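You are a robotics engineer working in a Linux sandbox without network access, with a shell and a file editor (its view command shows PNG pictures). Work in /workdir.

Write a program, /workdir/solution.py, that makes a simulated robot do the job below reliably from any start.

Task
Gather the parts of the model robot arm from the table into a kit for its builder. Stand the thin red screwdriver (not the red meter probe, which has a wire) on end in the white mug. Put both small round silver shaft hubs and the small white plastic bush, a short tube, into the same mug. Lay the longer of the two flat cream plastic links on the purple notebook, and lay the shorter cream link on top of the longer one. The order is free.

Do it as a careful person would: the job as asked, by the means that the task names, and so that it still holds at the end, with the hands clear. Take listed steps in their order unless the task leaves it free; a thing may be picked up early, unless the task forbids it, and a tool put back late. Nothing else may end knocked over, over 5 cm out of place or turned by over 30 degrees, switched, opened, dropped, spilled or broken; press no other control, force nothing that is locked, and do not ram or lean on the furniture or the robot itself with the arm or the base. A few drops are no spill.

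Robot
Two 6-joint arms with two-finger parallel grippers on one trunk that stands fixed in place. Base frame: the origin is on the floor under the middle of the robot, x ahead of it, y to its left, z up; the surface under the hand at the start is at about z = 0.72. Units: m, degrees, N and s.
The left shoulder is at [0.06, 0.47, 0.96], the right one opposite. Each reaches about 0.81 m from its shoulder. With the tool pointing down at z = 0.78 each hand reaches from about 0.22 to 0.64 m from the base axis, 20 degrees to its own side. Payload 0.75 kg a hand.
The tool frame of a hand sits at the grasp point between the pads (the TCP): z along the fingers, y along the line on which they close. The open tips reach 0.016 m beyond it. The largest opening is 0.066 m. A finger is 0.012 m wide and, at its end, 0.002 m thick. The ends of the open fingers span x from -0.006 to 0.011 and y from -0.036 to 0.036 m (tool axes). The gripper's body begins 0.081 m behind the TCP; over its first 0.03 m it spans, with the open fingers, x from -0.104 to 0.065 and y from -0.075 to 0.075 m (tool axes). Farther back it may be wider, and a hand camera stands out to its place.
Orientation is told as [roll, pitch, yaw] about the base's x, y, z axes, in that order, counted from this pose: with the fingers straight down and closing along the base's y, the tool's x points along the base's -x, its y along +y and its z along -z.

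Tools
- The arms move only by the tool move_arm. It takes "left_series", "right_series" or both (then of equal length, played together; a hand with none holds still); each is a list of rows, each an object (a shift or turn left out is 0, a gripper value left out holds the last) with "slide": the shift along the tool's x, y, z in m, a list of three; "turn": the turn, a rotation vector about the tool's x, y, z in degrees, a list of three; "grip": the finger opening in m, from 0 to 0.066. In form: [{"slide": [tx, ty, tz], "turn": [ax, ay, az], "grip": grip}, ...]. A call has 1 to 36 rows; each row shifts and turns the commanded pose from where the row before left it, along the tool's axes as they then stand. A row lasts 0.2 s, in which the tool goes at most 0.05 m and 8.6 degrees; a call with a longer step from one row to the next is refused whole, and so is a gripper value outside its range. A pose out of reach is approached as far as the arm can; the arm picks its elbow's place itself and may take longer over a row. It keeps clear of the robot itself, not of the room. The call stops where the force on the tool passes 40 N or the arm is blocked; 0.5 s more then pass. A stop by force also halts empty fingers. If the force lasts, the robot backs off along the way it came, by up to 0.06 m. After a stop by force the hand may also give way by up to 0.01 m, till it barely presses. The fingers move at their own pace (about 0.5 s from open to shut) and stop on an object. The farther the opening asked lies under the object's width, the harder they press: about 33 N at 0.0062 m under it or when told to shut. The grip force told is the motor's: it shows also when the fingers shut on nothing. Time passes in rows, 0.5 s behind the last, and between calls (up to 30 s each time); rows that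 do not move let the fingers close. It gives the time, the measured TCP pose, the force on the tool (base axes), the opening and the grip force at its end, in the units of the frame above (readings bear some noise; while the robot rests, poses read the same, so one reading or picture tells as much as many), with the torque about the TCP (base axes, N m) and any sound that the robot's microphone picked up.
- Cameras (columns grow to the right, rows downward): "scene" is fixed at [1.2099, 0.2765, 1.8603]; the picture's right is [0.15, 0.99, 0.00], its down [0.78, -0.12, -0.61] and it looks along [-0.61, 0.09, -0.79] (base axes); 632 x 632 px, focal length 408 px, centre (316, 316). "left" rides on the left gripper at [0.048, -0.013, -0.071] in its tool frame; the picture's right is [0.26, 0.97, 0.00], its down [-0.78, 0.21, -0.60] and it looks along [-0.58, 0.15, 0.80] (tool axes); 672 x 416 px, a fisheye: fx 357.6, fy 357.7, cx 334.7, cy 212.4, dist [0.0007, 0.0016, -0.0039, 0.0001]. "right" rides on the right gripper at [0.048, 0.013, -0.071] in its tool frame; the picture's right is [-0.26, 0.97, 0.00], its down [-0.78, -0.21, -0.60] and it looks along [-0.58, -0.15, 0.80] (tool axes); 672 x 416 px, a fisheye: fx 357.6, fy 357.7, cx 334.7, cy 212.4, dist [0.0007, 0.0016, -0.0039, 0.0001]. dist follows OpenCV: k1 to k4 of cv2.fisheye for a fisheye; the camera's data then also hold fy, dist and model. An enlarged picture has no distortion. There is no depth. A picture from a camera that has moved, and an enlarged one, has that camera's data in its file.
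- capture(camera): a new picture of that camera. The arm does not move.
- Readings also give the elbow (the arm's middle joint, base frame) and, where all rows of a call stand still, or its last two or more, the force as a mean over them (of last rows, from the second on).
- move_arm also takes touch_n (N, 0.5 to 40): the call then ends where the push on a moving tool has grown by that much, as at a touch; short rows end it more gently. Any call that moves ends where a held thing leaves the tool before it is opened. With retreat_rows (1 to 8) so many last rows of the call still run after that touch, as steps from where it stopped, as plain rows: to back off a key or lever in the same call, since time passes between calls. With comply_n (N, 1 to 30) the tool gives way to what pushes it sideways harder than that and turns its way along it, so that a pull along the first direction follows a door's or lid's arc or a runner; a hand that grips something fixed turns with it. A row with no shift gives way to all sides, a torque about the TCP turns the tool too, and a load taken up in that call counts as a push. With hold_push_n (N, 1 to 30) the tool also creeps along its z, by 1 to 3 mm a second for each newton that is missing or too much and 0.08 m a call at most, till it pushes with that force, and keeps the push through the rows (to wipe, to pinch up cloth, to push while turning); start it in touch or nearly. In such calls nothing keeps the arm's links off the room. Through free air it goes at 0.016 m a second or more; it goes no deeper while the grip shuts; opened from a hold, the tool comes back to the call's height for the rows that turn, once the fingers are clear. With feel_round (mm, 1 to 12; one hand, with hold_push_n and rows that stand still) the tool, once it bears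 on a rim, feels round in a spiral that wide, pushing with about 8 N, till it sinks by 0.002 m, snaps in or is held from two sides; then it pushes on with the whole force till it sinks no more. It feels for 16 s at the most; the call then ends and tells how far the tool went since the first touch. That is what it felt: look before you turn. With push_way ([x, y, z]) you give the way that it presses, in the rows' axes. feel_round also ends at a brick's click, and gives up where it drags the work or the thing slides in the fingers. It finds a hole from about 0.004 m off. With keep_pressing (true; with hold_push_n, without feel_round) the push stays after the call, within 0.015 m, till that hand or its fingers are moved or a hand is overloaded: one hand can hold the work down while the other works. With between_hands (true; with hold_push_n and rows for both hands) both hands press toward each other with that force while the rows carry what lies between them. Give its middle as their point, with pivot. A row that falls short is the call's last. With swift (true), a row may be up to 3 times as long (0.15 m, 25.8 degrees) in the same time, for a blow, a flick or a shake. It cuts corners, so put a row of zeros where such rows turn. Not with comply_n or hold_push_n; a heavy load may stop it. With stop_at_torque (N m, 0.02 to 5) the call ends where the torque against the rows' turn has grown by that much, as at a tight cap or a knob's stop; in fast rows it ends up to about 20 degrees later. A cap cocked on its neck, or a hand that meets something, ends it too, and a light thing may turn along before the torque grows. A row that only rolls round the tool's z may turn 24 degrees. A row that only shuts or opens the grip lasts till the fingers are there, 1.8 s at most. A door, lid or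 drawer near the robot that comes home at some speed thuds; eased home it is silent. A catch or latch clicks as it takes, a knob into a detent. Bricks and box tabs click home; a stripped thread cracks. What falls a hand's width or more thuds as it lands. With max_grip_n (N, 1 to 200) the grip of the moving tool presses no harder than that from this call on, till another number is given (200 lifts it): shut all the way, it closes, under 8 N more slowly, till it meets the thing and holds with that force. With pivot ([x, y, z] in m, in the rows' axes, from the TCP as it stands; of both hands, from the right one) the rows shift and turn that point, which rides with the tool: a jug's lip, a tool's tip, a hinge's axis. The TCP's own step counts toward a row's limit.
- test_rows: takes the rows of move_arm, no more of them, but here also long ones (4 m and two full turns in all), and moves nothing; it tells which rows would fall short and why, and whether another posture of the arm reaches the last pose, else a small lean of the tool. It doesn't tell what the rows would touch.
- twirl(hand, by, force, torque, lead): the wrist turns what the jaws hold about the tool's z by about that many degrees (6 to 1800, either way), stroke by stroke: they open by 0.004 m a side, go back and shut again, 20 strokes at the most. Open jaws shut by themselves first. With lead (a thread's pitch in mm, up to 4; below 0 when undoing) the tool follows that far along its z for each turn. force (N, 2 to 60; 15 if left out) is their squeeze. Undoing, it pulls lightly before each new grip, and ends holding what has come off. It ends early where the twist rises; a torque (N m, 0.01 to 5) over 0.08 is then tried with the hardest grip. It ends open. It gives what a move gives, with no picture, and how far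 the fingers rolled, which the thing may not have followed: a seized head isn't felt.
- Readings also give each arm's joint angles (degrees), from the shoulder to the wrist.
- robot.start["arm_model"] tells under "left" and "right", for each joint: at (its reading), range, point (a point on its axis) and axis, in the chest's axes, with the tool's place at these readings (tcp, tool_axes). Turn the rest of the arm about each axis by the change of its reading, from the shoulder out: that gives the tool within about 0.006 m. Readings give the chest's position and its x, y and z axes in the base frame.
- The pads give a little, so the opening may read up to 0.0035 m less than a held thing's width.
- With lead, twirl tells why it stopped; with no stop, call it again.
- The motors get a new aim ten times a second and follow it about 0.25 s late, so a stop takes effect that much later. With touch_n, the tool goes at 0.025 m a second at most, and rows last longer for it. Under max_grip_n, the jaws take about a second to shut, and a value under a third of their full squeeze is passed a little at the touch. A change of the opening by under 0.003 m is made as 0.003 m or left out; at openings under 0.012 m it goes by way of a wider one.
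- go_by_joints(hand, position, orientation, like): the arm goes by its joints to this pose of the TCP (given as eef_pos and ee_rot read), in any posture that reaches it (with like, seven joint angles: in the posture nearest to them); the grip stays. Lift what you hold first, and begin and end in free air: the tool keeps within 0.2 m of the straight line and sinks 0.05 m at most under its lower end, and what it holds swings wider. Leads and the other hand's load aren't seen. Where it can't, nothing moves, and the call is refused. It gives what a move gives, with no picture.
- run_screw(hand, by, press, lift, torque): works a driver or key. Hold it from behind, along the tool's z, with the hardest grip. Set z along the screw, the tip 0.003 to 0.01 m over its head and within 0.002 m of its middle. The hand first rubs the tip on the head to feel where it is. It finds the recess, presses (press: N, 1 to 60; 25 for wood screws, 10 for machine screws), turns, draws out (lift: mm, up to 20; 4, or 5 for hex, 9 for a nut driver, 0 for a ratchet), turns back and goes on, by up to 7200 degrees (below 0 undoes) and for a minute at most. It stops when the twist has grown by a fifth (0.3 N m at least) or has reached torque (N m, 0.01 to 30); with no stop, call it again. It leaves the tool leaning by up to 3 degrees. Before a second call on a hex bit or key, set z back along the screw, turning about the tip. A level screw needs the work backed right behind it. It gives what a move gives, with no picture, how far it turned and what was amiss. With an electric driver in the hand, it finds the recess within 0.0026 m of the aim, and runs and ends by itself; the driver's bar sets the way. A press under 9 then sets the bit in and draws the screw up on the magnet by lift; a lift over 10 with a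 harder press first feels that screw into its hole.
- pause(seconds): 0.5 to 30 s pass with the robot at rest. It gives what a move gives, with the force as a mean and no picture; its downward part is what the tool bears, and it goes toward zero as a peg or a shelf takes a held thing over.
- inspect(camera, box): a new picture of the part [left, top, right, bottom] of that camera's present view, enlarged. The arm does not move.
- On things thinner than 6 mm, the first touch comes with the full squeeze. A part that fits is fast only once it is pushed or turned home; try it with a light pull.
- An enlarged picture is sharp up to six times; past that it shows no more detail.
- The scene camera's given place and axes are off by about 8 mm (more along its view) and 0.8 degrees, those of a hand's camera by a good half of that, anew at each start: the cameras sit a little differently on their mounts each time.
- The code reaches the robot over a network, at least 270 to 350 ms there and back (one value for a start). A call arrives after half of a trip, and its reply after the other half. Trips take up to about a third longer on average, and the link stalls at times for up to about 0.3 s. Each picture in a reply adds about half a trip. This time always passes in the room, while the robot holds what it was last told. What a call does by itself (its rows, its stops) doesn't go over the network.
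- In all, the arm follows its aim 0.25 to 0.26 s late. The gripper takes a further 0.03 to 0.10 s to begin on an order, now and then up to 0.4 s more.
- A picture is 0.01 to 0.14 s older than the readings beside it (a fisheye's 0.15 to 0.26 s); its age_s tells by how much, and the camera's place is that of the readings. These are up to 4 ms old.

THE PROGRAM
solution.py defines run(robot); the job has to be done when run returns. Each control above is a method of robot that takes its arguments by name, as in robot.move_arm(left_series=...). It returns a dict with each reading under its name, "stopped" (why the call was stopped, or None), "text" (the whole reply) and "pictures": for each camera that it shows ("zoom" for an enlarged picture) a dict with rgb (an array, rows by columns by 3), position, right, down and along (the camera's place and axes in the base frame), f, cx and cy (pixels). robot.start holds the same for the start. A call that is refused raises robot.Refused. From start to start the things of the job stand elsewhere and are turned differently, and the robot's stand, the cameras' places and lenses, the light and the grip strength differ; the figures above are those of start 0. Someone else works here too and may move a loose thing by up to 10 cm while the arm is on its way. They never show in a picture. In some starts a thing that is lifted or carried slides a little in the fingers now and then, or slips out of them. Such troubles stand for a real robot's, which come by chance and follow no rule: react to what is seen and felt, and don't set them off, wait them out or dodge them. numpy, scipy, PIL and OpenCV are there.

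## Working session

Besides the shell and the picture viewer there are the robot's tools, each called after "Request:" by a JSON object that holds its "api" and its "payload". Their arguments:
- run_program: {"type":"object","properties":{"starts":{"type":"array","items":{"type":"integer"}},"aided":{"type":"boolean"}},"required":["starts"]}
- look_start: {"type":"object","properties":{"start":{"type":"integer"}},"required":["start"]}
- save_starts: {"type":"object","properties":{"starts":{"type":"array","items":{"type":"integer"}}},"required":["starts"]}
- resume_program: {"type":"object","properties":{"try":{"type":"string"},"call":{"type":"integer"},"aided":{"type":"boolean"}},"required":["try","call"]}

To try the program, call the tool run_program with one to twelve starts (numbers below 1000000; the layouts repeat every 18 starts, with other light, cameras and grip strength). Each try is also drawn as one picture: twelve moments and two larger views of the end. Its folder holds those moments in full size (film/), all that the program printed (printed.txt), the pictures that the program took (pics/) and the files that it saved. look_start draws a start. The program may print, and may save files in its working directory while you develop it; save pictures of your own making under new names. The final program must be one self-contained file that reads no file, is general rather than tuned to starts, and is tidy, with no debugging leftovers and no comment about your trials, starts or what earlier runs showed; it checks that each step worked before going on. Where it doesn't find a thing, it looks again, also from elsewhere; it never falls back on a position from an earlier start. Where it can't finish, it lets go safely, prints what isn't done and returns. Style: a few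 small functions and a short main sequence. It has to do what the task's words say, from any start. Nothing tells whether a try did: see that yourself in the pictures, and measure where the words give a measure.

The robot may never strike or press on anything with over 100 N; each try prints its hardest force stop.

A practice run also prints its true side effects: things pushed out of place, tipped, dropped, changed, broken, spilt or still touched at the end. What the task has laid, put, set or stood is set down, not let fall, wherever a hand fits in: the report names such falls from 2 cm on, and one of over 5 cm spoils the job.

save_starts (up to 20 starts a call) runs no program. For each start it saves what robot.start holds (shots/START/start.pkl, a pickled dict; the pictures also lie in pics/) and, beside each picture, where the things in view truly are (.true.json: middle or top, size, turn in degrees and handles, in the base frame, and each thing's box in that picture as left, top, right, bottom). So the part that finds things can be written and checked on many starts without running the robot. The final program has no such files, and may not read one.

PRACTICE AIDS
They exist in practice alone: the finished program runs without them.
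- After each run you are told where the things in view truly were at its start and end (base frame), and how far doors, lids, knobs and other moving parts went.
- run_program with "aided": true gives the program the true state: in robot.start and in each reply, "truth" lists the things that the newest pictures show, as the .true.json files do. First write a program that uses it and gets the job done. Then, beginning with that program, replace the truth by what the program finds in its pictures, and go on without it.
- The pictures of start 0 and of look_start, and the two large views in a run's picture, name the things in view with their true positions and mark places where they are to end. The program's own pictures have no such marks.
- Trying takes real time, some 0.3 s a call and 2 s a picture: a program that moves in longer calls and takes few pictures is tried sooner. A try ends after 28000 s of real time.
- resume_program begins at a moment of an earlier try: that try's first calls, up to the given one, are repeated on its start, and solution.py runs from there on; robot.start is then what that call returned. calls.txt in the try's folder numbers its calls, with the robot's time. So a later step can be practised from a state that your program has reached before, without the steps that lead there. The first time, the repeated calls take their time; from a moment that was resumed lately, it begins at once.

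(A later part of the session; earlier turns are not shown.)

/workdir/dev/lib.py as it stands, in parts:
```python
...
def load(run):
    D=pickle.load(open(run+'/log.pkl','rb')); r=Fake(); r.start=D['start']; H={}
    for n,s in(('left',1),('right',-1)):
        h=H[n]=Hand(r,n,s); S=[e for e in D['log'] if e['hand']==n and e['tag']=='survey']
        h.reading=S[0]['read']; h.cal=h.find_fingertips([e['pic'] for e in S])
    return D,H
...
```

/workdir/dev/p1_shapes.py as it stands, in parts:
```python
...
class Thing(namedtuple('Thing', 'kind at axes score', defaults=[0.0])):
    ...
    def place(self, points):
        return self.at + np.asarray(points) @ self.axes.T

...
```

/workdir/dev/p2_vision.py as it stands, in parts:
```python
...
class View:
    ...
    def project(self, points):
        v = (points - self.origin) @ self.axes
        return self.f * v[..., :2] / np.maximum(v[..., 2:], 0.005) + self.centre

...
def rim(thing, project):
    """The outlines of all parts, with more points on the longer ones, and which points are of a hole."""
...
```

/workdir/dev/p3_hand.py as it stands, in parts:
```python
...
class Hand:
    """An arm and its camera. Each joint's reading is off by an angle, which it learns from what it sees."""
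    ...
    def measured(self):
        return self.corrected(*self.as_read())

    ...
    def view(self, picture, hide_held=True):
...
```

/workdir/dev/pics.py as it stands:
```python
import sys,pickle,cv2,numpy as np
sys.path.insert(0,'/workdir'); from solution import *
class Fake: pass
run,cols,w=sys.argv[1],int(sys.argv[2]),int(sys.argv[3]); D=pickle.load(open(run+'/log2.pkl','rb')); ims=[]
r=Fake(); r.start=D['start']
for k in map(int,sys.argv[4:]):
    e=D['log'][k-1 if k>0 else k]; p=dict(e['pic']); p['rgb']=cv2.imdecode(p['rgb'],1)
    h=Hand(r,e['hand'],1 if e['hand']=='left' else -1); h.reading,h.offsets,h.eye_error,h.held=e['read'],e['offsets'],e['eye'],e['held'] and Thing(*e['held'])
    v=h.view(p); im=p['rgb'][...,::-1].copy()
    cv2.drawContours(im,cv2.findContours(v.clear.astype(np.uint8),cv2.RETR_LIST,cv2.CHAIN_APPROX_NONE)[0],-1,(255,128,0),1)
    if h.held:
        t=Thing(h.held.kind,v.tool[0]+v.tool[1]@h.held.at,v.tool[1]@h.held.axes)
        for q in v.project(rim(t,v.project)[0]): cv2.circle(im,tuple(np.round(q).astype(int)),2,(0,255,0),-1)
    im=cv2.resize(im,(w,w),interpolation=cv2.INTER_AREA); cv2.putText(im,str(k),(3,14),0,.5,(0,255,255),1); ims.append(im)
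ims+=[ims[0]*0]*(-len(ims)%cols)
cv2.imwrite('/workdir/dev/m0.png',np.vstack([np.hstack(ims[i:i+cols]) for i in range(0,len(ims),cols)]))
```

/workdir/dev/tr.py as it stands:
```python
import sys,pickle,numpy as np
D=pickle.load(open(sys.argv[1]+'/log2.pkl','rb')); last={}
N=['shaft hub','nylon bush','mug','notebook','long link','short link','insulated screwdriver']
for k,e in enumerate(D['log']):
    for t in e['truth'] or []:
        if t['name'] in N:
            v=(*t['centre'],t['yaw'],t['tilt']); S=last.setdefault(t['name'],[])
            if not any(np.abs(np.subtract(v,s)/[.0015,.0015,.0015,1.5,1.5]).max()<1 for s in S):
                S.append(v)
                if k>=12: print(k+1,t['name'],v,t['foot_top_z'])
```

Request:
{"api": "run_program", "payload": {"starts": [19,21,24,25], "aided": true}}

```text
start 19: the program ran to its end; ended at 516 s after 229 calls; force stops 0; side effects: none; picture: runs/010_start19/film.png
truly, at the start (base frame, m): insulated screwdriver middle [0.384, 0.364, 0.726], turned 43.0 degrees; mug middle [0.43, -0.388, 0.767], turned 175.0 degrees; motor stand middle [0.797, 0.854, 0.799], turned -98.0 degrees; shaft hub middle [0.311, -0.153, 0.726], turned -138.0 degrees; shaft hub middle [0.404, -0.24, 0.726], turned -127.0 degrees; nylon bush middle [0.32, -0.308, 0.73], turned -130.0 degrees; long link middle [0.328, 0.056, 0.728], turned -53.0 degrees; notebook middle [0.516, -0.078, 0.729], turned 89.0 degrees; short link middle [0.497, 0.22, 0.728], turned -145.0 degrees; circuit board middle [0.57, 0.11, 0.726], turned -85.0 degrees; spray button middle [0.74, -0.23, 0.844], slid to -0.0 (shut 0.0, open 0.006); cross screwdriver middle [0.68, 0.07, 0.735], turned -86.0 degrees; wiring sheet middle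 [0.6, -0.38, 0.72], its own corners [[0.533, -0.27, 0.72], [0.519, -0.48, 0.721], [0.666, -0.49, 0.721], [0.681, -0.281, 0.72]], 100% lying open; iron cord middle [0.681, -0.109, 0.726]
truly, at the end (base frame, m): insulated screwdriver middle [0.426, -0.378, 0.806], turned -131.0 degrees; mug middle [0.43, -0.388, 0.767], turned 175.0 degrees; motor stand middle [0.797, 0.854, 0.799], turned -98.0 degrees; shaft hub middle [0.449, -0.39, 0.733], turned -138.0 degrees; shaft hub middle [0.448, -0.39, 0.746], turned -126.0 degrees; nylon bush middle [0.439, -0.373, 0.738], turned -156.0 degrees; long link middle [0.514, -0.078, 0.744], turned -165.0 degrees; notebook middle [0.516, -0.078, 0.729], turned 89.0 degrees; short link middle [0.551, -0.066, 0.761], turned -165.0 degrees; wiring sheet middle [0.6, -0.38, 0.72], its own corners [[0.533, -0.27, 0.72], [0.519, -0.48, 0.721], [0.666, -0.49, 0.721], [0.681, -0.281, 0.72]], 100% lying open; test probe middle [0.554, 0.64, 0.726], turned -90.0 degrees
truly, parts that move: spray button slides from 0 (shut) to 6 (open) mm: -0 at the start, -0 to -0 on the way, -0 at the end; space bar slides from 0 (shut) to 2 (open) mm: -0 at the start, -0 to -0 on the way, -0 at the end; enter key slides from 0 (shut) to 2 (open) mm: -0 at the start, -0 to -0 on the way, -0 at the end; kitchen scale tare button slides from 0 (shut) to 2 (open) mm: -0 at the start, -0 to -0 on the way, -0 at the end; sprung minus contact slides from 0 (shut) to 4 (open) mm: -0 at the start, -0 to -0 on the way, -0 at the end
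The kit is complete.

start 21: the program ran to its end; ended at 460 s after 220 calls; force stops 0; side effects: none; picture: runs/010_start21/film.png
truly, at the start (base frame, m): insulated screwdriver middle [0.277, 0.398, 0.726], turned 0.0 degrees; mug middle [0.395, -0.336, 0.767], turned 89.0 degrees; motor stand middle [0.797, 0.854, 0.799], turned -98.0 degrees; shaft hub middle [0.299, -0.009, 0.726], turned 151.0 degrees; shaft hub middle [0.292, -0.208, 0.726], turned -123.0 degrees; nylon bush middle [0.292, -0.332, 0.73], turned 89.0 degrees; long link middle [0.383, 0.206, 0.728], turned -21.0 degrees; notebook middle [0.502, -0.134, 0.729], turned 178.0 degrees; short link middle [0.52, 0.029, 0.728], turned 9.0 degrees; circuit board middle [0.57, 0.11, 0.726], turned -85.0 degrees; cross screwdriver middle [0.68, 0.07, 0.735], turned -86.0 degrees
truly, at the end (base frame, m): insulated screwdriver middle [0.368, -0.347, 0.799], turned -42.0 degrees; mug middle [0.396, -0.337, 0.767], turned 88.0 degrees; motor stand middle [0.797, 0.854, 0.799], turned -98.0 degrees; shaft hub middle [0.396, -0.356, 0.745], turned 148.0 degrees; shaft hub middle [0.394, -0.355, 0.733], turned -121.0 degrees; nylon bush middle [0.396, -0.334, 0.74], turned -69.0 degrees; long link middle [0.502, -0.134, 0.743], turned 86.0 degrees; notebook middle [0.502, -0.134, 0.728], turned 178.0 degrees; short link middle [0.498, -0.172, 0.76], turned 101.0 degrees; wiring sheet middle [0.6, -0.38, 0.72], its own corners [[0.533, -0.27, 0.72], [0.519, -0.48, 0.721], [0.666, -0.49, 0.721], [0.681, -0.281, 0.72]], 100% lying open; test probe middle [0.554, 0.64, 0.726], turned -90.0 degrees
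truly, parts that move: spray button slides from 0 (shut) to 6 (open) mm: -0 at the start, -0 to -0 on the way, -0 at the end; space bar slides from 0 (shut) to 2 (open) mm: -0 at the start, -0 to -0 on the way, -0 at the end; enter key slides from 0 (shut) to 2 (open) mm: -0 at the start, -0 to -0 on the way, -0 at the end
The kit is complete.

start 24: the program ran to its end; ended at 475 s after 219 calls; force stops 0; side effects: none; picture: runs/010_start24/film.png
truly, at the start (base frame, m): insulated screwdriver middle [0.373, 0.299, 0.726], turned -30.0 degrees; mug middle [0.451, -0.413, 0.767], turned -128.0 degrees; motor stand middle [0.797, 0.854, 0.799], turned -98.0 degrees; shaft hub middle [0.295, -0.113, 0.726], turned 56.0 degrees; shaft hub middle [0.335, -0.168, 0.726], turned -50.0 degrees; nylon bush middle [0.342, -0.357, 0.73], turned -103.0 degrees; long link middle [0.32, 0.143, 0.728], turned 89.0 degrees; notebook middle [0.452, -0.136, 0.726], turned -173.0 degrees; short link middle [0.458, 0.119, 0.728], turned 7.0 degrees; circuit board middle [0.57, 0.11, 0.726], turned -85.0 degrees; cross screwdriver middle [0.68, 0.07, 0.735], turned -86.0 degrees
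truly, at the end (base frame, m): insulated screwdriver middle [0.453, -0.401, 0.787], turned -22.0 degrees; mug middle [0.452, -0.412, 0.767], turned -124.0 degrees; motor stand middle [0.797, 0.854, 0.799], turned -98.0 degrees; shaft hub middle [0.46, -0.399, 0.733], turned 58.0 degrees; shaft hub middle [0.477, -0.392, 0.737], turned -51.0 degrees; nylon bush middle [0.458, -0.375, 0.74], turned -110.0 degrees; long link middle [0.446, -0.136, 0.741], turned 127.0 degrees; notebook middle [0.452, -0.136, 0.726], turned -173.0 degrees; short link middle [0.465, -0.167, 0.758], turned 127.0 degrees; wiring sheet middle [0.6, -0.38, 0.72], its own corners [[0.533, -0.27, 0.72], [0.519, -0.48, 0.721], [0.666, -0.49, 0.721], [0.681, -0.281, 0.72]], 100% lying open; test probe middle [0.554, 0.64, 0.726], turned -90.0 degrees
truly, parts that move: spray button slides from 0 (shut) to 6 (open) mm: -0 at the start, -0 to -0 on the way, -0 at the end; space bar slides from 0 (shut) to 2 (open) mm: -0 at the start, -0 to -0 on the way, -0 at the end; enter key slides from 0 (shut) to 2 (open) mm: -0 at the start, -0 to -0 on the way, -0 at the end; kitchen scale tare button slides from 0 (shut) to 2 (open) mm: -0 at the start, -0 to -0 on the way, -0 at the end; solder wire slides from 0 (shut) to 45 (open) mm: 0 at the start, 0 to 0 on the way, 0 at the end
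The kit is complete.

start 25: the program ran to its end; ended at 1426 s after 641 calls; force stops 0; side effects: none; picture: runs/010_start25/film.png
truly, at the start (base frame, m): insulated screwdriver middle [0.375, 0.439, 0.726], turned -6.0 degrees; mug middle [0.399, -0.211, 0.767], turned -177.0 degrees; motor stand middle [0.847, 0.954, 0.799], turned -98.0 degrees; shaft hub middle [0.399, 0.038, 0.726], turned -134.0 degrees; shaft hub middle [0.413, -0.055, 0.726], turned 177.0 degrees; nylon bush middle [0.406, -0.103, 0.73], turned 81.0 degrees; long link middle [0.399, 0.254, 0.728], turned 124.0 degrees; notebook middle [0.557, -0.035, 0.729], turned 108.0 degrees; short link middle [0.508, 0.113, 0.728], turned 4.0 degrees; circuit board middle [0.62, 0.21, 0.726], turned -85.0 degrees
truly, at the end (base frame, m): insulated screwdriver middle [0.426, -0.226, 0.793], turned 6.0 degrees; mug middle [0.399, -0.21, 0.767], turned -177.0 degrees; motor stand middle [0.847, 0.954, 0.799], turned -98.0 degrees; shaft hub middle [0.394, -0.221, 0.736], turned -36.0 degrees; shaft hub middle [0.418, -0.207, 0.733], turned 177.0 degrees; nylon bush middle [0.402, -0.195, 0.737], turned 43.0 degrees; long link middle [0.545, -0.027, 0.744], turned -61.0 degrees; notebook middle [0.553, -0.041, 0.729], turned 113.0 degrees; short link middle [0.534, 0.021, 0.754], turned 15.0 degrees
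truly, parts that move: spray button slides from 0 (shut) to 6 (open) mm: -0 at the start, -0 to -0 on the way, -0 at the end; enter key slides from 0 (shut) to 2 (open) mm: -0 at the start, -0 to -0 on the way, -0 at the end; solder wire slides from 0 (shut) to 45 (open) mm: 0 at the start, 0 to 0 on the way, 0 at the end; space bar slides from 0 (shut) to 2 (open) mm: -0 at the start, -0 to -0 on the way, -0 at the end; printed wheel turns from 0 (shut) to 360 (open) degrees: 0 at the start, 0 to 0 on the way, 0 at the end; meter dial turns from 0 (shut) to 270 (open) degrees: 0 at the start, 0 to 0 on the way, 0 at the end; kitchen scale tare button slides from 0 (shut) to 2 (open) mm: -0 at the start, -0 to -0 on the way, -0 at the end; heat dial turns from 0 (shut) to 270 (open) degrees: 0 at the start, 0 to 0 on the way, 0 at the end
Not done: links (no short link seen)
```

```bash
cd /workdir; grep -v "search\|stage" runs/010_start25/dbg.txt | cut -c1-150 | sed -n 3,80p; python dev/tr.py runs/010_start25 | grep -i "link\|note" | head -30
```

```text
[12] known mug [ 0.426 -0.213] 0.70; screwdriver [0.371 0.442] 0.99; long link [0.395 0.26 ] 0.99; bush [ 0.403 -0.095] 0.97; notebook [ 0.553 -0.027]
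[12] plan hub [ 0.411 -0.049  0.72 ] 0 [0.2, inf] right None
[14] plan hub [ 0.423 -0.056  0.72 ] 0 [0.2] right None
[15] confirm hub e1.00 s1.00 [1. 0.] [ 3.4  3.4 -1.4]
[15] pick hub yaw 59 pitch -0 miss [-0.3  0.3  0. ]
[16] confirm mug e0.94 s0.67 [1.  0.3] [-0.1  2.3  2.3]
[16] place hub yaw 60 pitch 0 miss [0.8 1.7 0.3] 0.0184
[17] confirm mug e0.98 s0.54 [1.   0.32] [-1.8 -0.8  1.6]
[17] plan hub [0.409 0.037 0.72 ] 0 [0.4, inf] right None
[19] plan hub [0.409 0.039 0.72 ] 0 [0.3] right None
[20] confirm hub e1.00 s1.00 [1. 0.] [-1.1 -0.9 -2. ]
[20] pick hub yaw -150 pitch 20 miss [ 2.4  1.5 -3.3]
[21] confirm mug e0.92 s0.68 [1.   0.26] [-1.9 -2.2  1.2]
[21] place hub yaw 240 pitch 0 miss [-0.5  0.6 -0.4] 0.0184
[22] confirm mug e1.00 s0.54 [1.   0.37] [0.3 0.8 0.7]
[22] plan bush [ 0.415 -0.105  0.72 ] 81 [0.1, inf] right None
[24] plan bush [ 0.416 -0.103  0.72 ] 81 [0.3] right None
[25] confirm bush e1.00 s1.00 [1. 0.] [ 1.2  0.9 -1.7]
[25] pick bush yaw 81 pitch 10 miss [-2.8  1.  -3.5]
[26] confirm mug e0.84 s0.66 [1.   0.21] [-0.6 -0.1  0.5]
[26] place bush yaw 90 pitch 0 miss [ 0.4 -0.7 -1.4] 0.0197
[27] confirm mug e1.00 s0.55 [1.  0.3] [-0.7 -0.4 -0.1]
[27] plan long link [0.395 0.26  0.72 ] 124 [inf, 3.7] left None
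[29] plan long link [0.396 0.256 0.72 ] 124 [3.6] left None
[30] confirm long link e0.12 s1.00 [0.01 0.17] [ 4.  -4.6  9.5]
[30] DOUBT long link
[30] plan long link [0.396 0.256 0.72 ] 124 [inf, 3.3] left None
[32] plan long link [0.422 0.299 0.72 ] 125 [inf, 2.7] left None
[34] plan long link [0.421 0.3   0.72 ] 125 [2.9] left None
[35] confirm long link e0.52 s0.67 [1.   0.16] [-15.6  20.8  -7.7]
[35] pick long link yaw 125 pitch -40 miss [-0.3 -0.2 -0.4]
[36] held long link e0.84 25 0.021 [ 0.   0.3 -1.1] [0.6 0.3 0.1]
[36] confirm notebook e1.00 s0.01 [0.67 0.  ] [1.  0.4 1.9]
[36] place long link yaw -57 pitch -40 miss [-0.7  0.2  0.8] 0.0376
[37] confirm notebook e0.98 s0.98 [0.8 0. ] [ 2.9 -2.7 -2.3]
[38] balance [-22.6 100.3 -32. ]
[38] plan short link [0.506 0.117 0.72 ] 4 [inf, 1.1] left None
[40] plan short link [0.507 0.115 0.72 ] 4 [0.9] left None
[41] confirm short link e1.00 s1.00 [1.   0.08] [ 0.6  0.1 -1.6]
[41] pick short link yaw -176 pitch 30 miss [-0.4  0.8 -0.3]
[42] held short link e0.86 0 0 [-0.8 -0.1 -1.6] [ 0.  -0.5  0.1]
[42] confirm long link e0.00 s0.00 [1. 0.] [0. 0. 0.]
[42] place short link yaw 123 pitch 29 miss [-0.4 -0.8 -0.4] 0.0379
[43] confirm short link e0.99 s1.00 [1.   0.58] [-0.8 -1.6 -0.6]
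[43] plan long link [ 0.534 -0.006  0.757] -55 [inf, 17.0, inf, 9.6] left (array([0.42, 0.09]), 30)
[44] plan long link [ 0.533 -0.005  0.756] -56 [16.2, 9.0] left (array([0.42, 0.09]), 30)
[45] confirm long link e0.70 s0.98 [1.   0.28] [ 0.9  0.6 -3.9]
[45] pick long link yaw 125 pitch 30 miss [ 1.2 -0.3 -2.9]
[46] held long link e0.84 25 0.021 [-3.1 -1.6 -8.4] [ 0.7  4.1 -2.6]
[46] place long link yaw -147 pitch 34 miss [-0.4  0.8  0.6] 0.0352
[46] plan long link [0.42  0.091 0.721] 30 [4.8, 12.0] right None
[48] confirm long link e0.29 s1.00 [0.95 0.22] [  4.9  -6.8 -17.3]
[53] balance [-122.8   65.2  -32. ]
[53] plan short link [0.416 0.077 0.72 ] 30 [3.3, 0.9] left None
[55] plan short link [0.406 0.083 0.72 ] 31 [0.9] left None
[56] confirm short link e1.00 s1.00 [1.   0.06] [ 0.4  0.1 -0.9]
[56] pick short link yaw -149 pitch 30 miss [-0.2 -0.6 -0.1]
[57] held short link e0.90 0 0 [ 0.4 -0.   0.1] [-0.  -0.6  0.5]
[57] confirm long link e0.00 s0.00 [1. 0.] [0. 0. 0.]
[57] place short link yaw 123 pitch 29 miss [-0.4  0.6 -0.1] 0.0382
[58] confirm short link e0.90 s1.00 [1.   0.27] [-0.5 -0.9 -0.4]
[58] plan long link [ 0.535 -0.009  0.752] -57 [inf, 17.6, inf, 8.8] left (array([0.42, 0.09]), 30)
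[59] plan long link [ 0.536 -0.008  0.754] -57 [17.7, 8.9] left (array([0.42, 0.09]), 30)
[60] confirm long link e0.79 s0.94 [1.   0.32] [ 0.4  1.2 -3.4]
[60] pick long link yaw 124 pitch 30 miss [ 2.4 -0.1 -5. ]
[61] held long link e0.89 0 0 [-3.2 -0.9 -6.2] [ 3.1  4.5 -2.2]
[61] place long link yaw -148 pitch 34 miss [-0.2  0.8  0.8] 0.0354
[61] plan long link [0.42  0.091 0.721] 30 [5.3, 14.3] right None
[63] confirm long link e0.65 s1.00 [0.92 0.19] [  7.9  -3.1 -18.2]
[68] balance [-122.8   65.3  -32. ]
[68] plan short link [0.417 0.079 0.72 ] 33 [3.3, 0.9] left None
[70] plan short link [0.406 0.083 0.72 ] 34 [0.9] left None
[71] confirm short link e1.00 s1.00 [1.   0.06] [ 0.4 -0.2 -0.8]
[71] pick short link yaw -146 pitch 30 miss [-0.6 -0.5  0.1]
[72] held short link e0.89 0 0 [ 0.  -0.1 -0.1] [ 0.2 -0.4  0.1]
[72] confirm long link e0.00 s0.00 [1. 0.] [0. 0. 0.]
[72] place short link yaw 123 pitch 30 miss [-0.7  0.8  0.2] 0.0381
[73] confirm short link e0.91 s1.00 [1.   0.41] [-0.8 -1.2 -0.2]
30 long link (0.423, 0.298, 0.728, 125.0, 0) [0.72, 0.737]
36 long link (0.552, -0.028, 0.78, -56.0, 2) [0.771, 0.79]
37 long link (0.55, -0.03, 0.744, -57.0, 1) [0.734, 0.754]
42 short link (0.526, 0.006, 0.803, -57.0, 1) [0.794, 0.812]
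43 short link (0.523, 0.006, 0.76, -57.0, 1) [0.751, 0.77]
46 short link (0.404, 0.081, 0.763, 29.0, 2) [0.752, 0.773]
47 short link (0.407, 0.08, 0.728, 31.0, 0) [0.72, 0.737]
57 short link (0.528, 0.0, 0.805, -56.0, 0) [0.796, 0.814]
58 short link (0.526, 0.004, 0.76, -57.0, 1) [0.751, 0.77]
61 short link (0.403, 0.078, 0.766, 29.0, 2) [0.756, 0.777]
62 short link (0.407, 0.08, 0.728, 34.0, 0) [0.72, 0.737]
76 short link (0.463, 0.032, 0.732, -159.0, 150) [0.708, 0.756]
81 long link (0.549, -0.018, 0.744, -59.0, 1) [0.734, 0.754]
81 short link (0.461, 0.038, 0.727, -152.0, 174) [0.713, 0.741]
90 notebook (0.555, -0.036, 0.729, 109.0, 1) [0.72, 0.738]
92 long link (0.547, -0.019, 0.744, -59.0, 1) [0.734, 0.754]
94 notebook (0.555, -0.036, 0.729, 111.0, 1) [0.72, 0.738]
96 long link (0.545, -0.026, 0.744, -59.0, 1) [0.734, 0.753]
96 notebook (0.554, -0.041, 0.729, 113.0, 1) [0.72, 0.738]
98 long link (0.545, -0.027, 0.744, -61.0, 1) [0.734, 0.753]
98 short link (0.435, 0.097, 0.727, 77.0, 174) [0.713, 0.741]
103 short link (0.528, 0.021, 0.802, 29.0, 175) [0.788, 0.816]
104 short link (0.526, 0.012, 0.79, 14.0, 178) [0.78, 0.8]
105 short link (0.534, 0.021, 0.754, 15.0, 162) [0.729, 0.78]
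```

```bash
cd /workdir; grep -v "search\|stage" runs/010_start25/dbg.txt | cut -c1-150 | sed -n 81,92p; for s in 19 21 24; do echo == $s; grep -v "stage\|plan" runs/010_start$s/dbg.txt | cut -c1-120 | grep -v "confirm hub\|confirm bush\|confirm mug e[01].[089]\|pick hub\|place hub"| sed -n 3,60p; done
```

```text
[73] plan long link [ 0.535 -0.005  0.756] -56 [inf, 17.7, inf, 9.2] left (array([0.42, 0.09]), 30)
[74] plan long link [ 0.534 -0.005  0.756] -57 [17.2, 9.1] left (array([0.42, 0.09]), 30)
[75] confirm long link e0.80 s0.95 [1.   0.28] [ 1.   1.  -4.1]
[75] pick long link yaw 124 pitch 30 miss [-0.5  1.5 -0.4]
[75] STOP left stopped in row 24 (left hand): the held thing left the tool; the comma [   54.3   -29.8    43.  -1036.6  -185.2  1994. ] [50.4, 42.5, 0
[75] SLIPPED long link [0.458 0.051 0.845]
[75] plan long link [0.458 0.051 0.72 ] 0 [11.4, 14.5, 24.7, 7.6] left (array([0.38, 0.09]), 90)
[76] confirm long link e0.35 s1.00 [0.93 0.14] [ 10.1 -11.9   6.9]
[77] balance [ 10.  -17.6 -17. ]
[77] plan short link [ 0.538 -0.014  0.735] -59 [inf, 5.8] left None
[79] confirm short link e0.66 s1.00 [1.   0.27] [ 1.7 -1.   9.4]
[79] plan short link [ 0.539 -0.014  0.744] -58 [2.5] left None
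== 19
[12] known mug [ 0.448 -0.39 ] 0.95; bush [ 0.319 -0.309] 1.00; hub [ 0.403 -0.242] 0.93; hub [ 0.31  -0.155] 1.00; note
[25] pick bush yaw 49 pitch -0 miss [-1.  -0.3 -0.4]
[26] place bush yaw 60 pitch 0 miss [ 0.8  1.4 -0.4] 0.0198
[30] confirm long link e0.97 s1.00 [1.   0.23] [ 1.4 -1.4  0.4]
[30] pick long link yaw -53 pitch 30 miss [0.  0.6 0.8]
[31] held long link e0.97 0 -0.007 [-7.3 -0.1  0.8] [ 0.3  2.1 -0.3]
[31] confirm notebook e1.00 s0.18 [1. 0.] [-1.8 -2.9 -1.9]
[31] place long link yaw -165 pitch 28 miss [-1.1 -2.4  0.6] 0.0366
[33] balance [-65.4 285.1 -32. ]
[35] confirm short link e1.00 s1.00 [0.98 0.22] [-0.3 -0.7 -0.5]
[35] pick short link yaw -145 pitch -0 miss [-1.   0.4  0.3]
[36] held short link e1.00 0 0 [ 0.  -0.1 -0. ] [-0.6  0.1 -0.9]
[36] place short link yaw -89 pitch -0 miss [-1.3 -0.   0.9] 0.0389
[36] balance [-245.4   70.7  -31.1]
[39] confirm short link e1.00 s1.00 [1.   0.28] [ 0.8 -2.  -0.7]
[39] pick short link yaw -89 pitch 30 miss [0.7 0.1 2.2]
[40] held short link e1.00 0 0 [-1.5 -0.1  0.8] [0.2 2.  0.4]
[40] confirm long link e1.00 s0.07 [1.   0.78] [ 1.4 -1.6 -0.8]
[40] place short link yaw -165 pitch 28 miss [1.8 1.2 3.5] 0.0384
[41] balance [ 0.1  0.9 -0.4]
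[43] confirm screwdriver e0.94 s1.00 [1. 0.] [-2.3  0.6 -0.9]
[43] pick screwdriver yaw 133 pitch -0 miss [-1.3 -0.4 -0.4]
[44] held screwdriver e0.93 0 0 [ 0.9  0.4 -0.5] [ 0.1  0.5 -0.2]
[44] place screwdriver yaw 90 pitch -0 miss [ 1.  -2.9  2.5] 0.0103
[47] confirm screwdriver e0.88 s0.99 [0.72 0.03] [ 1.8 -2.4  1.2]
[47] pick screwdriver yaw -89 pitch 40 miss [ 1.2 -0.6 -0.3]
[48] held screwdriver e0.93 0 0 [-2.3  0.5 -1.3] [ 0.1 12.2  2.5]
[48] place screwdriver yaw -90 pitch -31 miss [ 0.7 -0.4 64.8] 0.0117
[50] held screwdriver e0.87 0 -0.007 [-8.3  0.3 -0.9] [-0.   5.1  1.2]
[50] place screwdriver yaw -136 pitch -26 miss [-0.2  0.7 83.4] 0.0117
[52] held screwdriver e0.86 0 0 [14.   0.6 -4.3] [ 0.  -4.7 -0.8]
[52] place screwdriver yaw 149 pitch -31 miss [-0.1  0.9  0.4] 0.011
[53] held screwdriver e0.95 0 0 [ 2.3 -0.   1.3] [-0.  -6.3 -1.2]
[54] red 154
== 21
[12] known mug [ 0.4   -0.352] 0.76; bush [ 0.297 -0.329] 0.97; hub [ 0.297 -0.205] 0.99; notebook [ 0.502 -0.129] 1.00;
[25] pick bush yaw 89 pitch 10 miss [-0.8  1.6 -0.5]
[26] place bush yaw 90 pitch 0 miss [0.6 1.  0.1] 0.0196
[29] confirm long link e1.00 s0.94 [0.98 0.25] [-0.4  0.2  0. ]
[29] pick long link yaw -21 pitch -0 miss [-0.9  1.1 -0.4]
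[30] held long link e1.00 0 0 [ 0.4 -0.1 -0.3] [-0.6 -1.1 -0.4]
[30] place long link yaw 90 pitch 1 miss [-2.5  2.7 -0.2] 0.0374
[33] confirm long link e1.00 s0.80 [0.99 0.  ] [ 0.8 -1.4 -3.1]
[33] pick long link yaw 91 pitch -0 miss [-0.5  0.3 -0. ]
[34] held long link e0.96 0 0 [ 0.8  0.5 -3. ] [0.2 2.3 1.9]
[34] confirm notebook e0.77 s0.16 [0.45 0.  ] [ 3.5 -1.7 -2.1]
[34] DOUBT notebook
[35] confirm notebook e0.97 s0.40 [1. 0.] [ 1.2 -0.3  0.1]
[36] held long link e0.91 0 0 [0.  0.1 0.1] [ 0.1 -0.1  0. ]
[36] confirm notebook e0.92 s0.14 [0.5 0. ] [ 2.7 -1.6 -1. ]
[36] place long link yaw 86 pitch -2 miss [1.2 1.1 0.8] 0.0374
[38] balance [  6.9 212.2 -32. ]
[41] confirm short link e0.99 s1.00 [1.  0.2] [ 2.5  0.5 -3.1]
[41] pick short link yaw -171 pitch 40 miss [ 0.4 -0.8  0.5]
[42] held short link e0.97 0 0 [-2.1 -0.7 -5.5] [-0.9  4.2 -1.3]
[42] confirm long link e1.00 s0.08 [1. 0.] [-2.1  0.   0.1]
[42] place short link yaw -77 pitch 44 miss [-0.7  0.1  1. ] 0.0413
[43] confirm short link e0.99 s1.00 [1.   0.69] [-0.8  0.4 -2.8]
[43] balance [-1.8  0.6 -1.7]
[45] confirm screwdriver e0.96 s0.81 [1. 0.] [-0.2 -0.4 -1.4]
[45] pick screwdriver yaw -90 pitch 10 miss [-1.8 -1.2 -0.1]
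[46] held screwdriver e1.00 0 0 [-1.6 -0.6 -0.9] [-0.2 11.  -1.4]
[46] place screwdriver yaw -179 pitch 21 miss [ 1.7 -2.6 11.7] 0.0101
[47] held screwdriver e0.96 0 0 [-0.   0.  -0.1] [-0.1  0.6 -0.2]
[47] place screwdriver yaw -178 pitch 22 miss [ 1.4 -0.   6.4] 0.0101
[50] confirm screwdriver e0.97 s0.96 [0.92 0.  ] [ 0.4 -0.1 -1.6]
[50] pick screwdriver yaw -178 pitch 40 miss [-0.2  1.2 -2.1]
[51] held screwdriver e0.83 25 0.021 [-4.7  0.  -0.6] [ 0.  -2.   0.1]
[51] place screwdriver yaw 165 pitch -45 miss [-0.3  0.7  5. ] 0.0101
[52] held screwdriver e0.88 0 -0.014 [ -6.8   0.9 -10. ] [ 0.1 11.5  0.5]
[53] red 160
== 24
[12] known mug [ 0.459 -0.396] 0.85; bush [ 0.334 -0.358] 0.69; notebook [ 0.444 -0.13 ] 1.00; hub [ 0.331 -0.163] 0.70;
[25] pick bush yaw 77 pitch 40 miss [-0.1 -0.6  0.5]
[26] confirm mug e0.76 s0.66 [1.   0.67] [1.7 0.6 1. ]
[26] place bush yaw 90 pitch 0 miss [-0.4  0.5 -0.4] 0.0198
[30] confirm long link e0.99 s0.97 [1.  0.2] [-1.6 -1.6 -0.7]
[30] pick long link yaw -91 pitch 30 miss [ 1.8  1.3 -1.6]
[31] held long link e0.86 0 0 [-2.3  0.1 -0.3] [-0.  -1.8 -0.5]
[31] confirm notebook e1.00 s0.28 [1. 0.] [-3.8 -0.2 -4.1]
[31] place long link yaw -53 pitch 28 miss [-1.  -0.5 -0.6] 0.0372
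[33] balance [ -6.7 284.5 -32. ]
[35] confirm short link e0.99 s1.00 [1.   0.16] [-0.8  0.9  0.4]
[35] pick short link yaw 8 pitch -0 miss [-2.9  3.3  0.2]
[36] held short link e1.00 0 0 [-0.2  0.   1. ] [-1.1 -1.1 -0.6]
[36] place short link yaw 31 pitch 1 miss [-0.1 -0.1  0.5] 0.0391
[36] balance [-96.5 198.5 -31.5]
[39] confirm short link e0.93 s0.93 [1.   0.11] [-1.4  0.1 -0.7]
[39] pick short link yaw -150 pitch 10 miss [-1.5 -0.7  2.1]
[40] held short link e0.89 0 0 [-1.2 -0.1  0.8] [-0.2 -0.9 -0.8]
[40] confirm long link e0.00 s0.00 [1. 0.] [0. 0. 0.]
[40] place short link yaw -52 pitch 9 miss [-2.3 -2.2 -2.4] 0.0375
[41] confirm short link e0.99 s1.00 [1.   0.52] [-2.2  3.  -0. ]
[41] balance [-4.6  0.6 -2.4]
[43] confirm screwdriver e0.94 s1.00 [1. 0.] [-1.1  1.9  0.6]
[43] pick screwdriver yaw 61 pitch -0 miss [0.1 0.5 0.7]
[44] held screwdriver e0.88 0 0 [-1.   0.4  2.5] [-0.   1.9  0.4]
[44] place screwdriver yaw 90 pitch -2 miss [ 1.9 -3.6  3.8] 0.0102
[47] confirm screwdriver e0.93 s0.90 [1. 0.] [ 1.6 -2.4  0.2]
[47] pick screwdriver yaw -90 pitch 40 miss [-0.4 -0.1  0.3]
[48] held screwdriver e0.89 0 0 [-5.   0.1  1.8] [-0.  10.6  1.3]
[48] place screwdriver yaw -90 pitch -33 miss [-0.1 -0.2 85.4] 0.0115
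[49] confirm mug e0.77 s0.57 [1.   0.21] [-3.1  4.1  4. ]
[50] held screwdriver e0.89 0 0 [-1.8 -0.   1.7] [-0.  -1.6 -0.1]
[50] place screwdriver yaw -135 pitch -34 miss [ 1.9 -0.9 -3.9] 0.0102
[51] held screwdriver e0.86 0 0 [ 6.7  1.8 -7. ] [-0.  -1.8  0.4]
[52] red 310
```

```bash
cd /workdir; python dev/pics.py runs/010_start25 4 320 17 35 36 43 58 81 98 105
```

```text
(no output)
```

View /workdir/dev/m0.png

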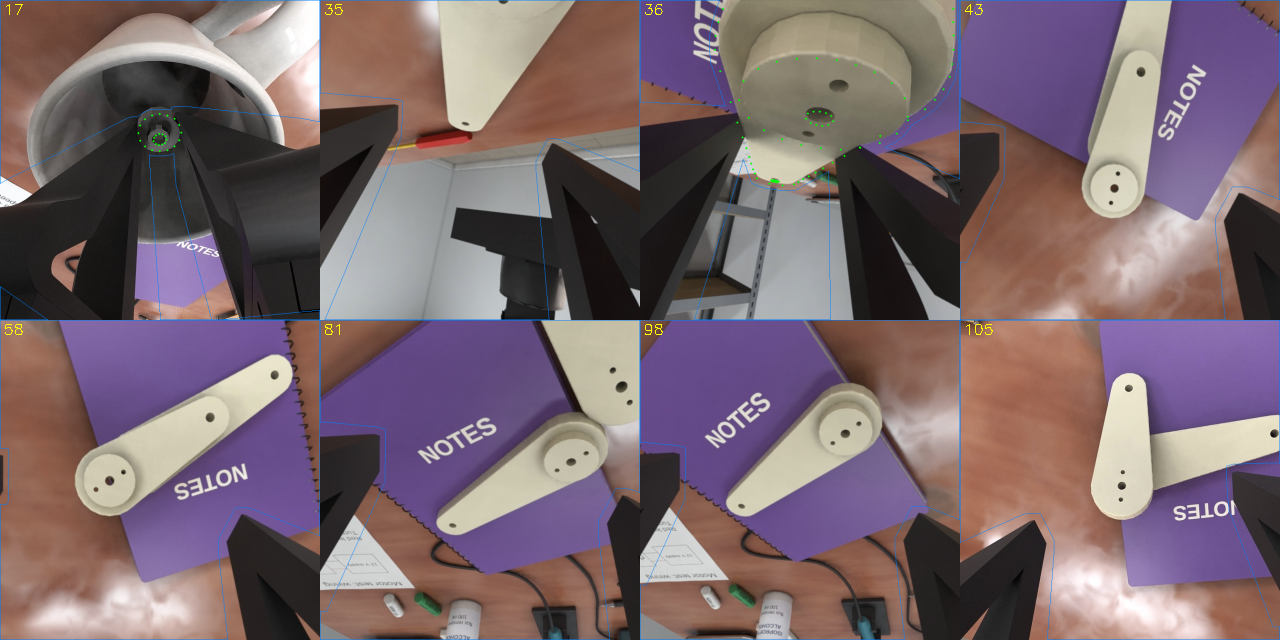

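```bash
cd /workdir; cat > dev/held.py <<'E'
import sys,pickle,cv2,numpy as np
sys.path.insert(0,'/workdir'); from solution import *
class Fake: pass
N={'screwdriver':'insulated screwdriver','long link':'long link','short link':'short link'}
kinds=sys.argv[1].split(',')
for run in sys.argv[2:]:
    D=pickle.load(open(run+'/log2.pkl','rb')); r=Fake(); r.start=D['start']
    for k,e in enumerate(D['log'],1):
        if not e['held'] or e['held'][0].split()[-1] not in kinds: continue
        h=Hand(r,e['hand'],1 if e['hand']=='left' else -1); h.reading,h.offsets,h.eye_error,h.held=e['read'],e['offsets'],e['eye'],Thing(*e['held'])
        at,axes=h.measured(); t=Thing(h.held.kind,at+axes@h.held.at,axes@h.held.axes)
        tr=[x for x in e['truth'] if x['name']==N[t.kind]]
        c=t.place([0,0,0.0055 if t.kind=='screwdriver' else 0.0085])
        print(run[-11:],k,t.kind[:5],'p%.0f'%e['aim'][2],'pred',np.round(c,3),'elev %.1f yaw %.0f'%(np.degrees(np.arcsin(t.axes[2,0])),t.yaw),'| true',tr and (np.round((np.array(tr[0]['centre'])-c)*1e3),tr[0]['tilt'],tr[0]['yaw'],tr[0]['foot_top_z']))
E
python dev/held.py screwdriver runs/008* runs/010*; for s in 19 21 24 25; do python dev/tr.py runs/010_start$s | grep screw | tail -1; done
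```

```text
008_start18 33 screw p-38 pred [ 0.438 -0.345  0.919] elev -77.4 yaw 92 | true (array([3., 3., 1.]), 79, -29.0, [0.847, 0.992])
010_start19 44 screw p-0 pred [0.299 0.007 0.766] elev 0.6 yaw 90 | true (array([ 4., -2., -1.]), 3, 0.0, [0.757, 0.773])
010_start19 48 screw p-44 pred [ 0.453 -0.414  0.919] elev -82.5 yaw 88 | true (array([-6., -1.,  3.]), 84, -30.0, [0.849, 0.995])
010_start19 49 screw p15 pred [ 0.471 -0.368  0.969] elev -37.1 yaw 93 | true (array([-5., -0.,  4.]), 39, -15.0, [0.934, 1.011])
010_start19 50 screw p-31 pred [ 0.438 -0.41   0.93 ] elev -81.9 yaw 57 | true (array([-4., -0.,  3.]), 73, -74.0, [0.862, 1.004])
010_start19 51 screw p20 pred [ 0.448 -0.408  0.98 ] elev -37.2 yaw -27 | true (array([ 0., -5.,  0.]), 24, -127.0, [0.948, 1.012])
010_start19 52 screw p-26 pred [ 0.432 -0.376  0.93 ] elev -80.9 yaw 1 | true (array([-2., -4., -6.]), 66, -133.0, [0.855, 0.993])
010_start19 53 screw p-31 pred [ 0.431 -0.374  0.799] elev -82.7 yaw -6 | true (array([-1., -6.,  9.]), 72, -132.0, [0.737, 0.879])
010_start21 46 screw p10 pred [0.458 0.034 0.767] elev -0.3 yaw -0 | true (array([ 2., -1.,  1.]), 3, -90.0, [0.76, 0.775])
010_start21 47 screw p21 pred [0.462 0.024 0.78 ] elev 1.1 yaw -0 | true (array([3., 1., 0.]), 12, -88.0, [0.76, 0.801])
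010_start21 51 screw p-43 pred [ 0.373 -0.346  0.92 ] elev -83.0 yaw -8 | true (array([-6.,  2., -1.]), 86, -41.0, [0.846, 0.992])
010_start21 52 screw p-45 pred [ 0.372 -0.348  0.804] elev -83.7 yaw -12 | true (array([-4.,  1., -5.]), 88, -42.0, [0.726, 0.872])
010_start24 44 screw p-0 pred [0.298 0.007 0.766] elev 0.8 yaw 90 | true (array([3., 3., 2.]), 2, 0.0, [0.759, 0.776])
010_start24 48 screw p-44 pred [ 0.458 -0.42   0.924] elev -82.5 yaw 89 | true (array([5., 5., 3.]), 84, 29.0, [0.854, 1.0])
010_start24 49 screw p15 pred [ 0.471 -0.377  0.973] elev -35.4 yaw 92 | true (array([ 3.,  4., -1.]), 37, 13.0, [0.933, 1.01])
010_start24 50 screw p-33 pred [ 0.44  -0.416  0.93 ] elev -81.8 yaw 47 | true (array([ 4.,  3., -2.]), 75, -18.0, [0.857, 1.0])
010_start24 51 screw p-34 pred [ 0.44  -0.414  0.795] elev -83.4 yaw 54 | true (array([5., 4., 9.]), 62, -44.0, [0.737, 0.871])
010_start25 189 screw p-0 pred [0.437 0.067 0.769] elev 0.1 yaw 30 | true (array([-1., -3., -2.]), 2, -60.0, [0.76, 0.774])
010_start25 193 screw p-54 pred [ 0.429 -0.235  0.921] elev -82.4 yaw 89 | true (array([-14.,  -1.,  -6.]), 83, -29.0, [0.842, 0.988])
010_start25 194 screw p15 pred [ 0.446 -0.183  0.985] elev -26.2 yaw 91 | true (array([-13.,   7.,  -0.]), 32, -8.0, [0.959, 1.011])
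010_start25 195 screw p-42 pred [ 0.445 -0.229  0.935] elev -83.1 yaw 127 | true (array([-15.,   1.,  -8.]), 73, 17.0, [0.856, 0.998])
010_start25 196 screw p-51 pred [ 0.445 -0.232  0.801] elev -83.8 yaw 143 | true (array([-11.,  -3.,  -2.]), 82, 16.0, [0.726, 0.872])
54 insulated screwdriver (0.426, -0.378, 0.806, -131.0, 67) [0.736, 0.875]
52 insulated screwdriver (0.368, -0.347, 0.799, -42.0, 88) [0.726, 0.872]
52 insulated screwdriver (0.453, -0.401, 0.787, -22.0, 61) [0.723, 0.851]
197 insulated screwdriver (0.426, -0.226, 0.793, 6.0, 75) [0.724, 0.861]
```

```bash
cd /workdir; python dev/pics.py runs/010_start19 4 320 47 48 49 50 51 52 53 54
```

```text
(no output)
```

View /workdir/dev/m0.png

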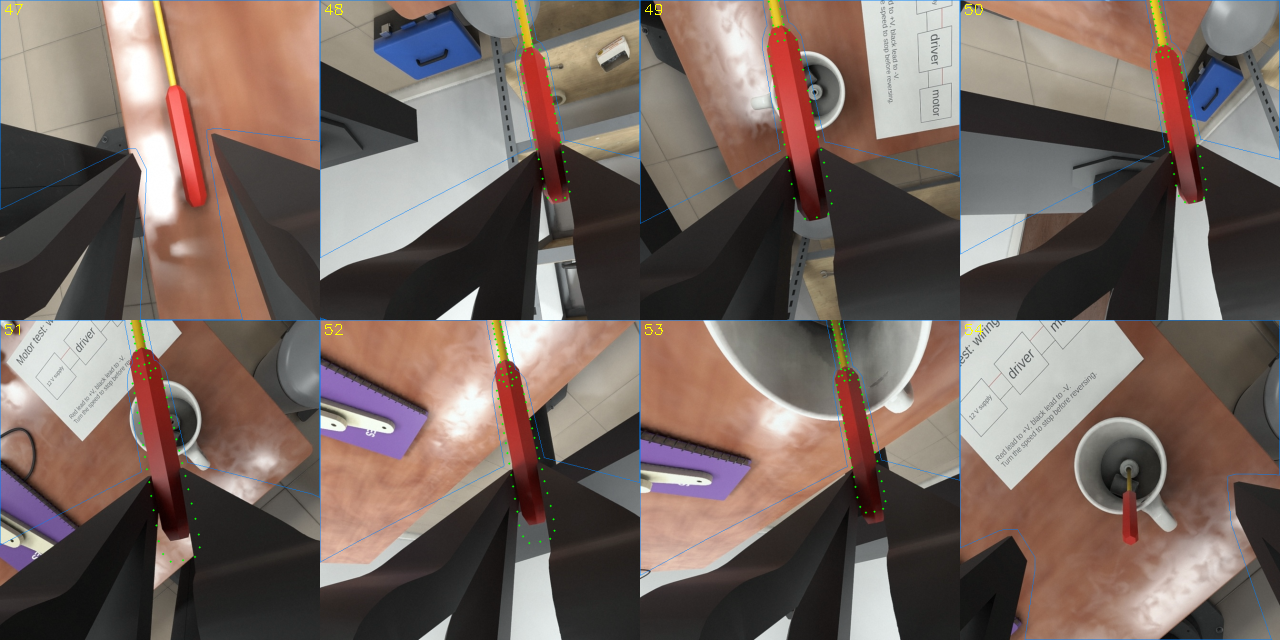

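```bash
cd /workdir; cat > dev/hz.py <<'E'
import sys,pickle,cv2,numpy as np
sys.path.insert(0,'/workdir'); from solution import *
class Fake: pass
def load(run,k,cache={}):
    if run not in cache: cache[run]=pickle.load(open('/workdir/runs/'+run+'/log2.pkl','rb'))
    D=cache[run]; r=Fake(); r.start=D['start']; e=D['log'][k-1]; p=dict(e['pic']); p['rgb']=cv2.imdecode(p['rgb'],1)
    h=Hand(r,e['hand'],1 if e['hand']=='left' else -1); h.reading,h.offsets,h.eye_error,h.held=e['read'],e['offsets'],e['eye'],e['held'] and Thing(*e['held'])
    return h,p,e
if __name__=='__main__':
    ims=[]
    for a in sys.argv[1:]:
        run,k=a.split(':'); h,p,e=load(run,int(k)); v=h.view(p); im=p['rgb'][...,::-1].copy()
        t=Thing(h.held.kind,v.tool[0]+v.tool[1]@h.held.at,v.tool[1]@h.held.axes)
        q=v.project(rim(t,v.project)[0]); c=v.project(t.place([-.03,0,.005])).astype(int)
        for u in q: cv2.circle(im,tuple(np.round(u).astype(int)),1,(0,255,0),-1)
        W=im.shape[0]; x0=np.clip(c[0]-W//7,0,W); im=cv2.resize(im[:int(W*.7),x0:x0+2*W//7],(260,640),interpolation=cv2.INTER_AREA); ims.append(im); print(W)
    cv2.imwrite('/workdir/dev/m0.png',np.hstack(ims))
E
python dev/hz.py 010_start19:48 010_start24:48 010_start21:51 010_start25:193 008_start18:33
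```

```text
672
672
672
672
672
```

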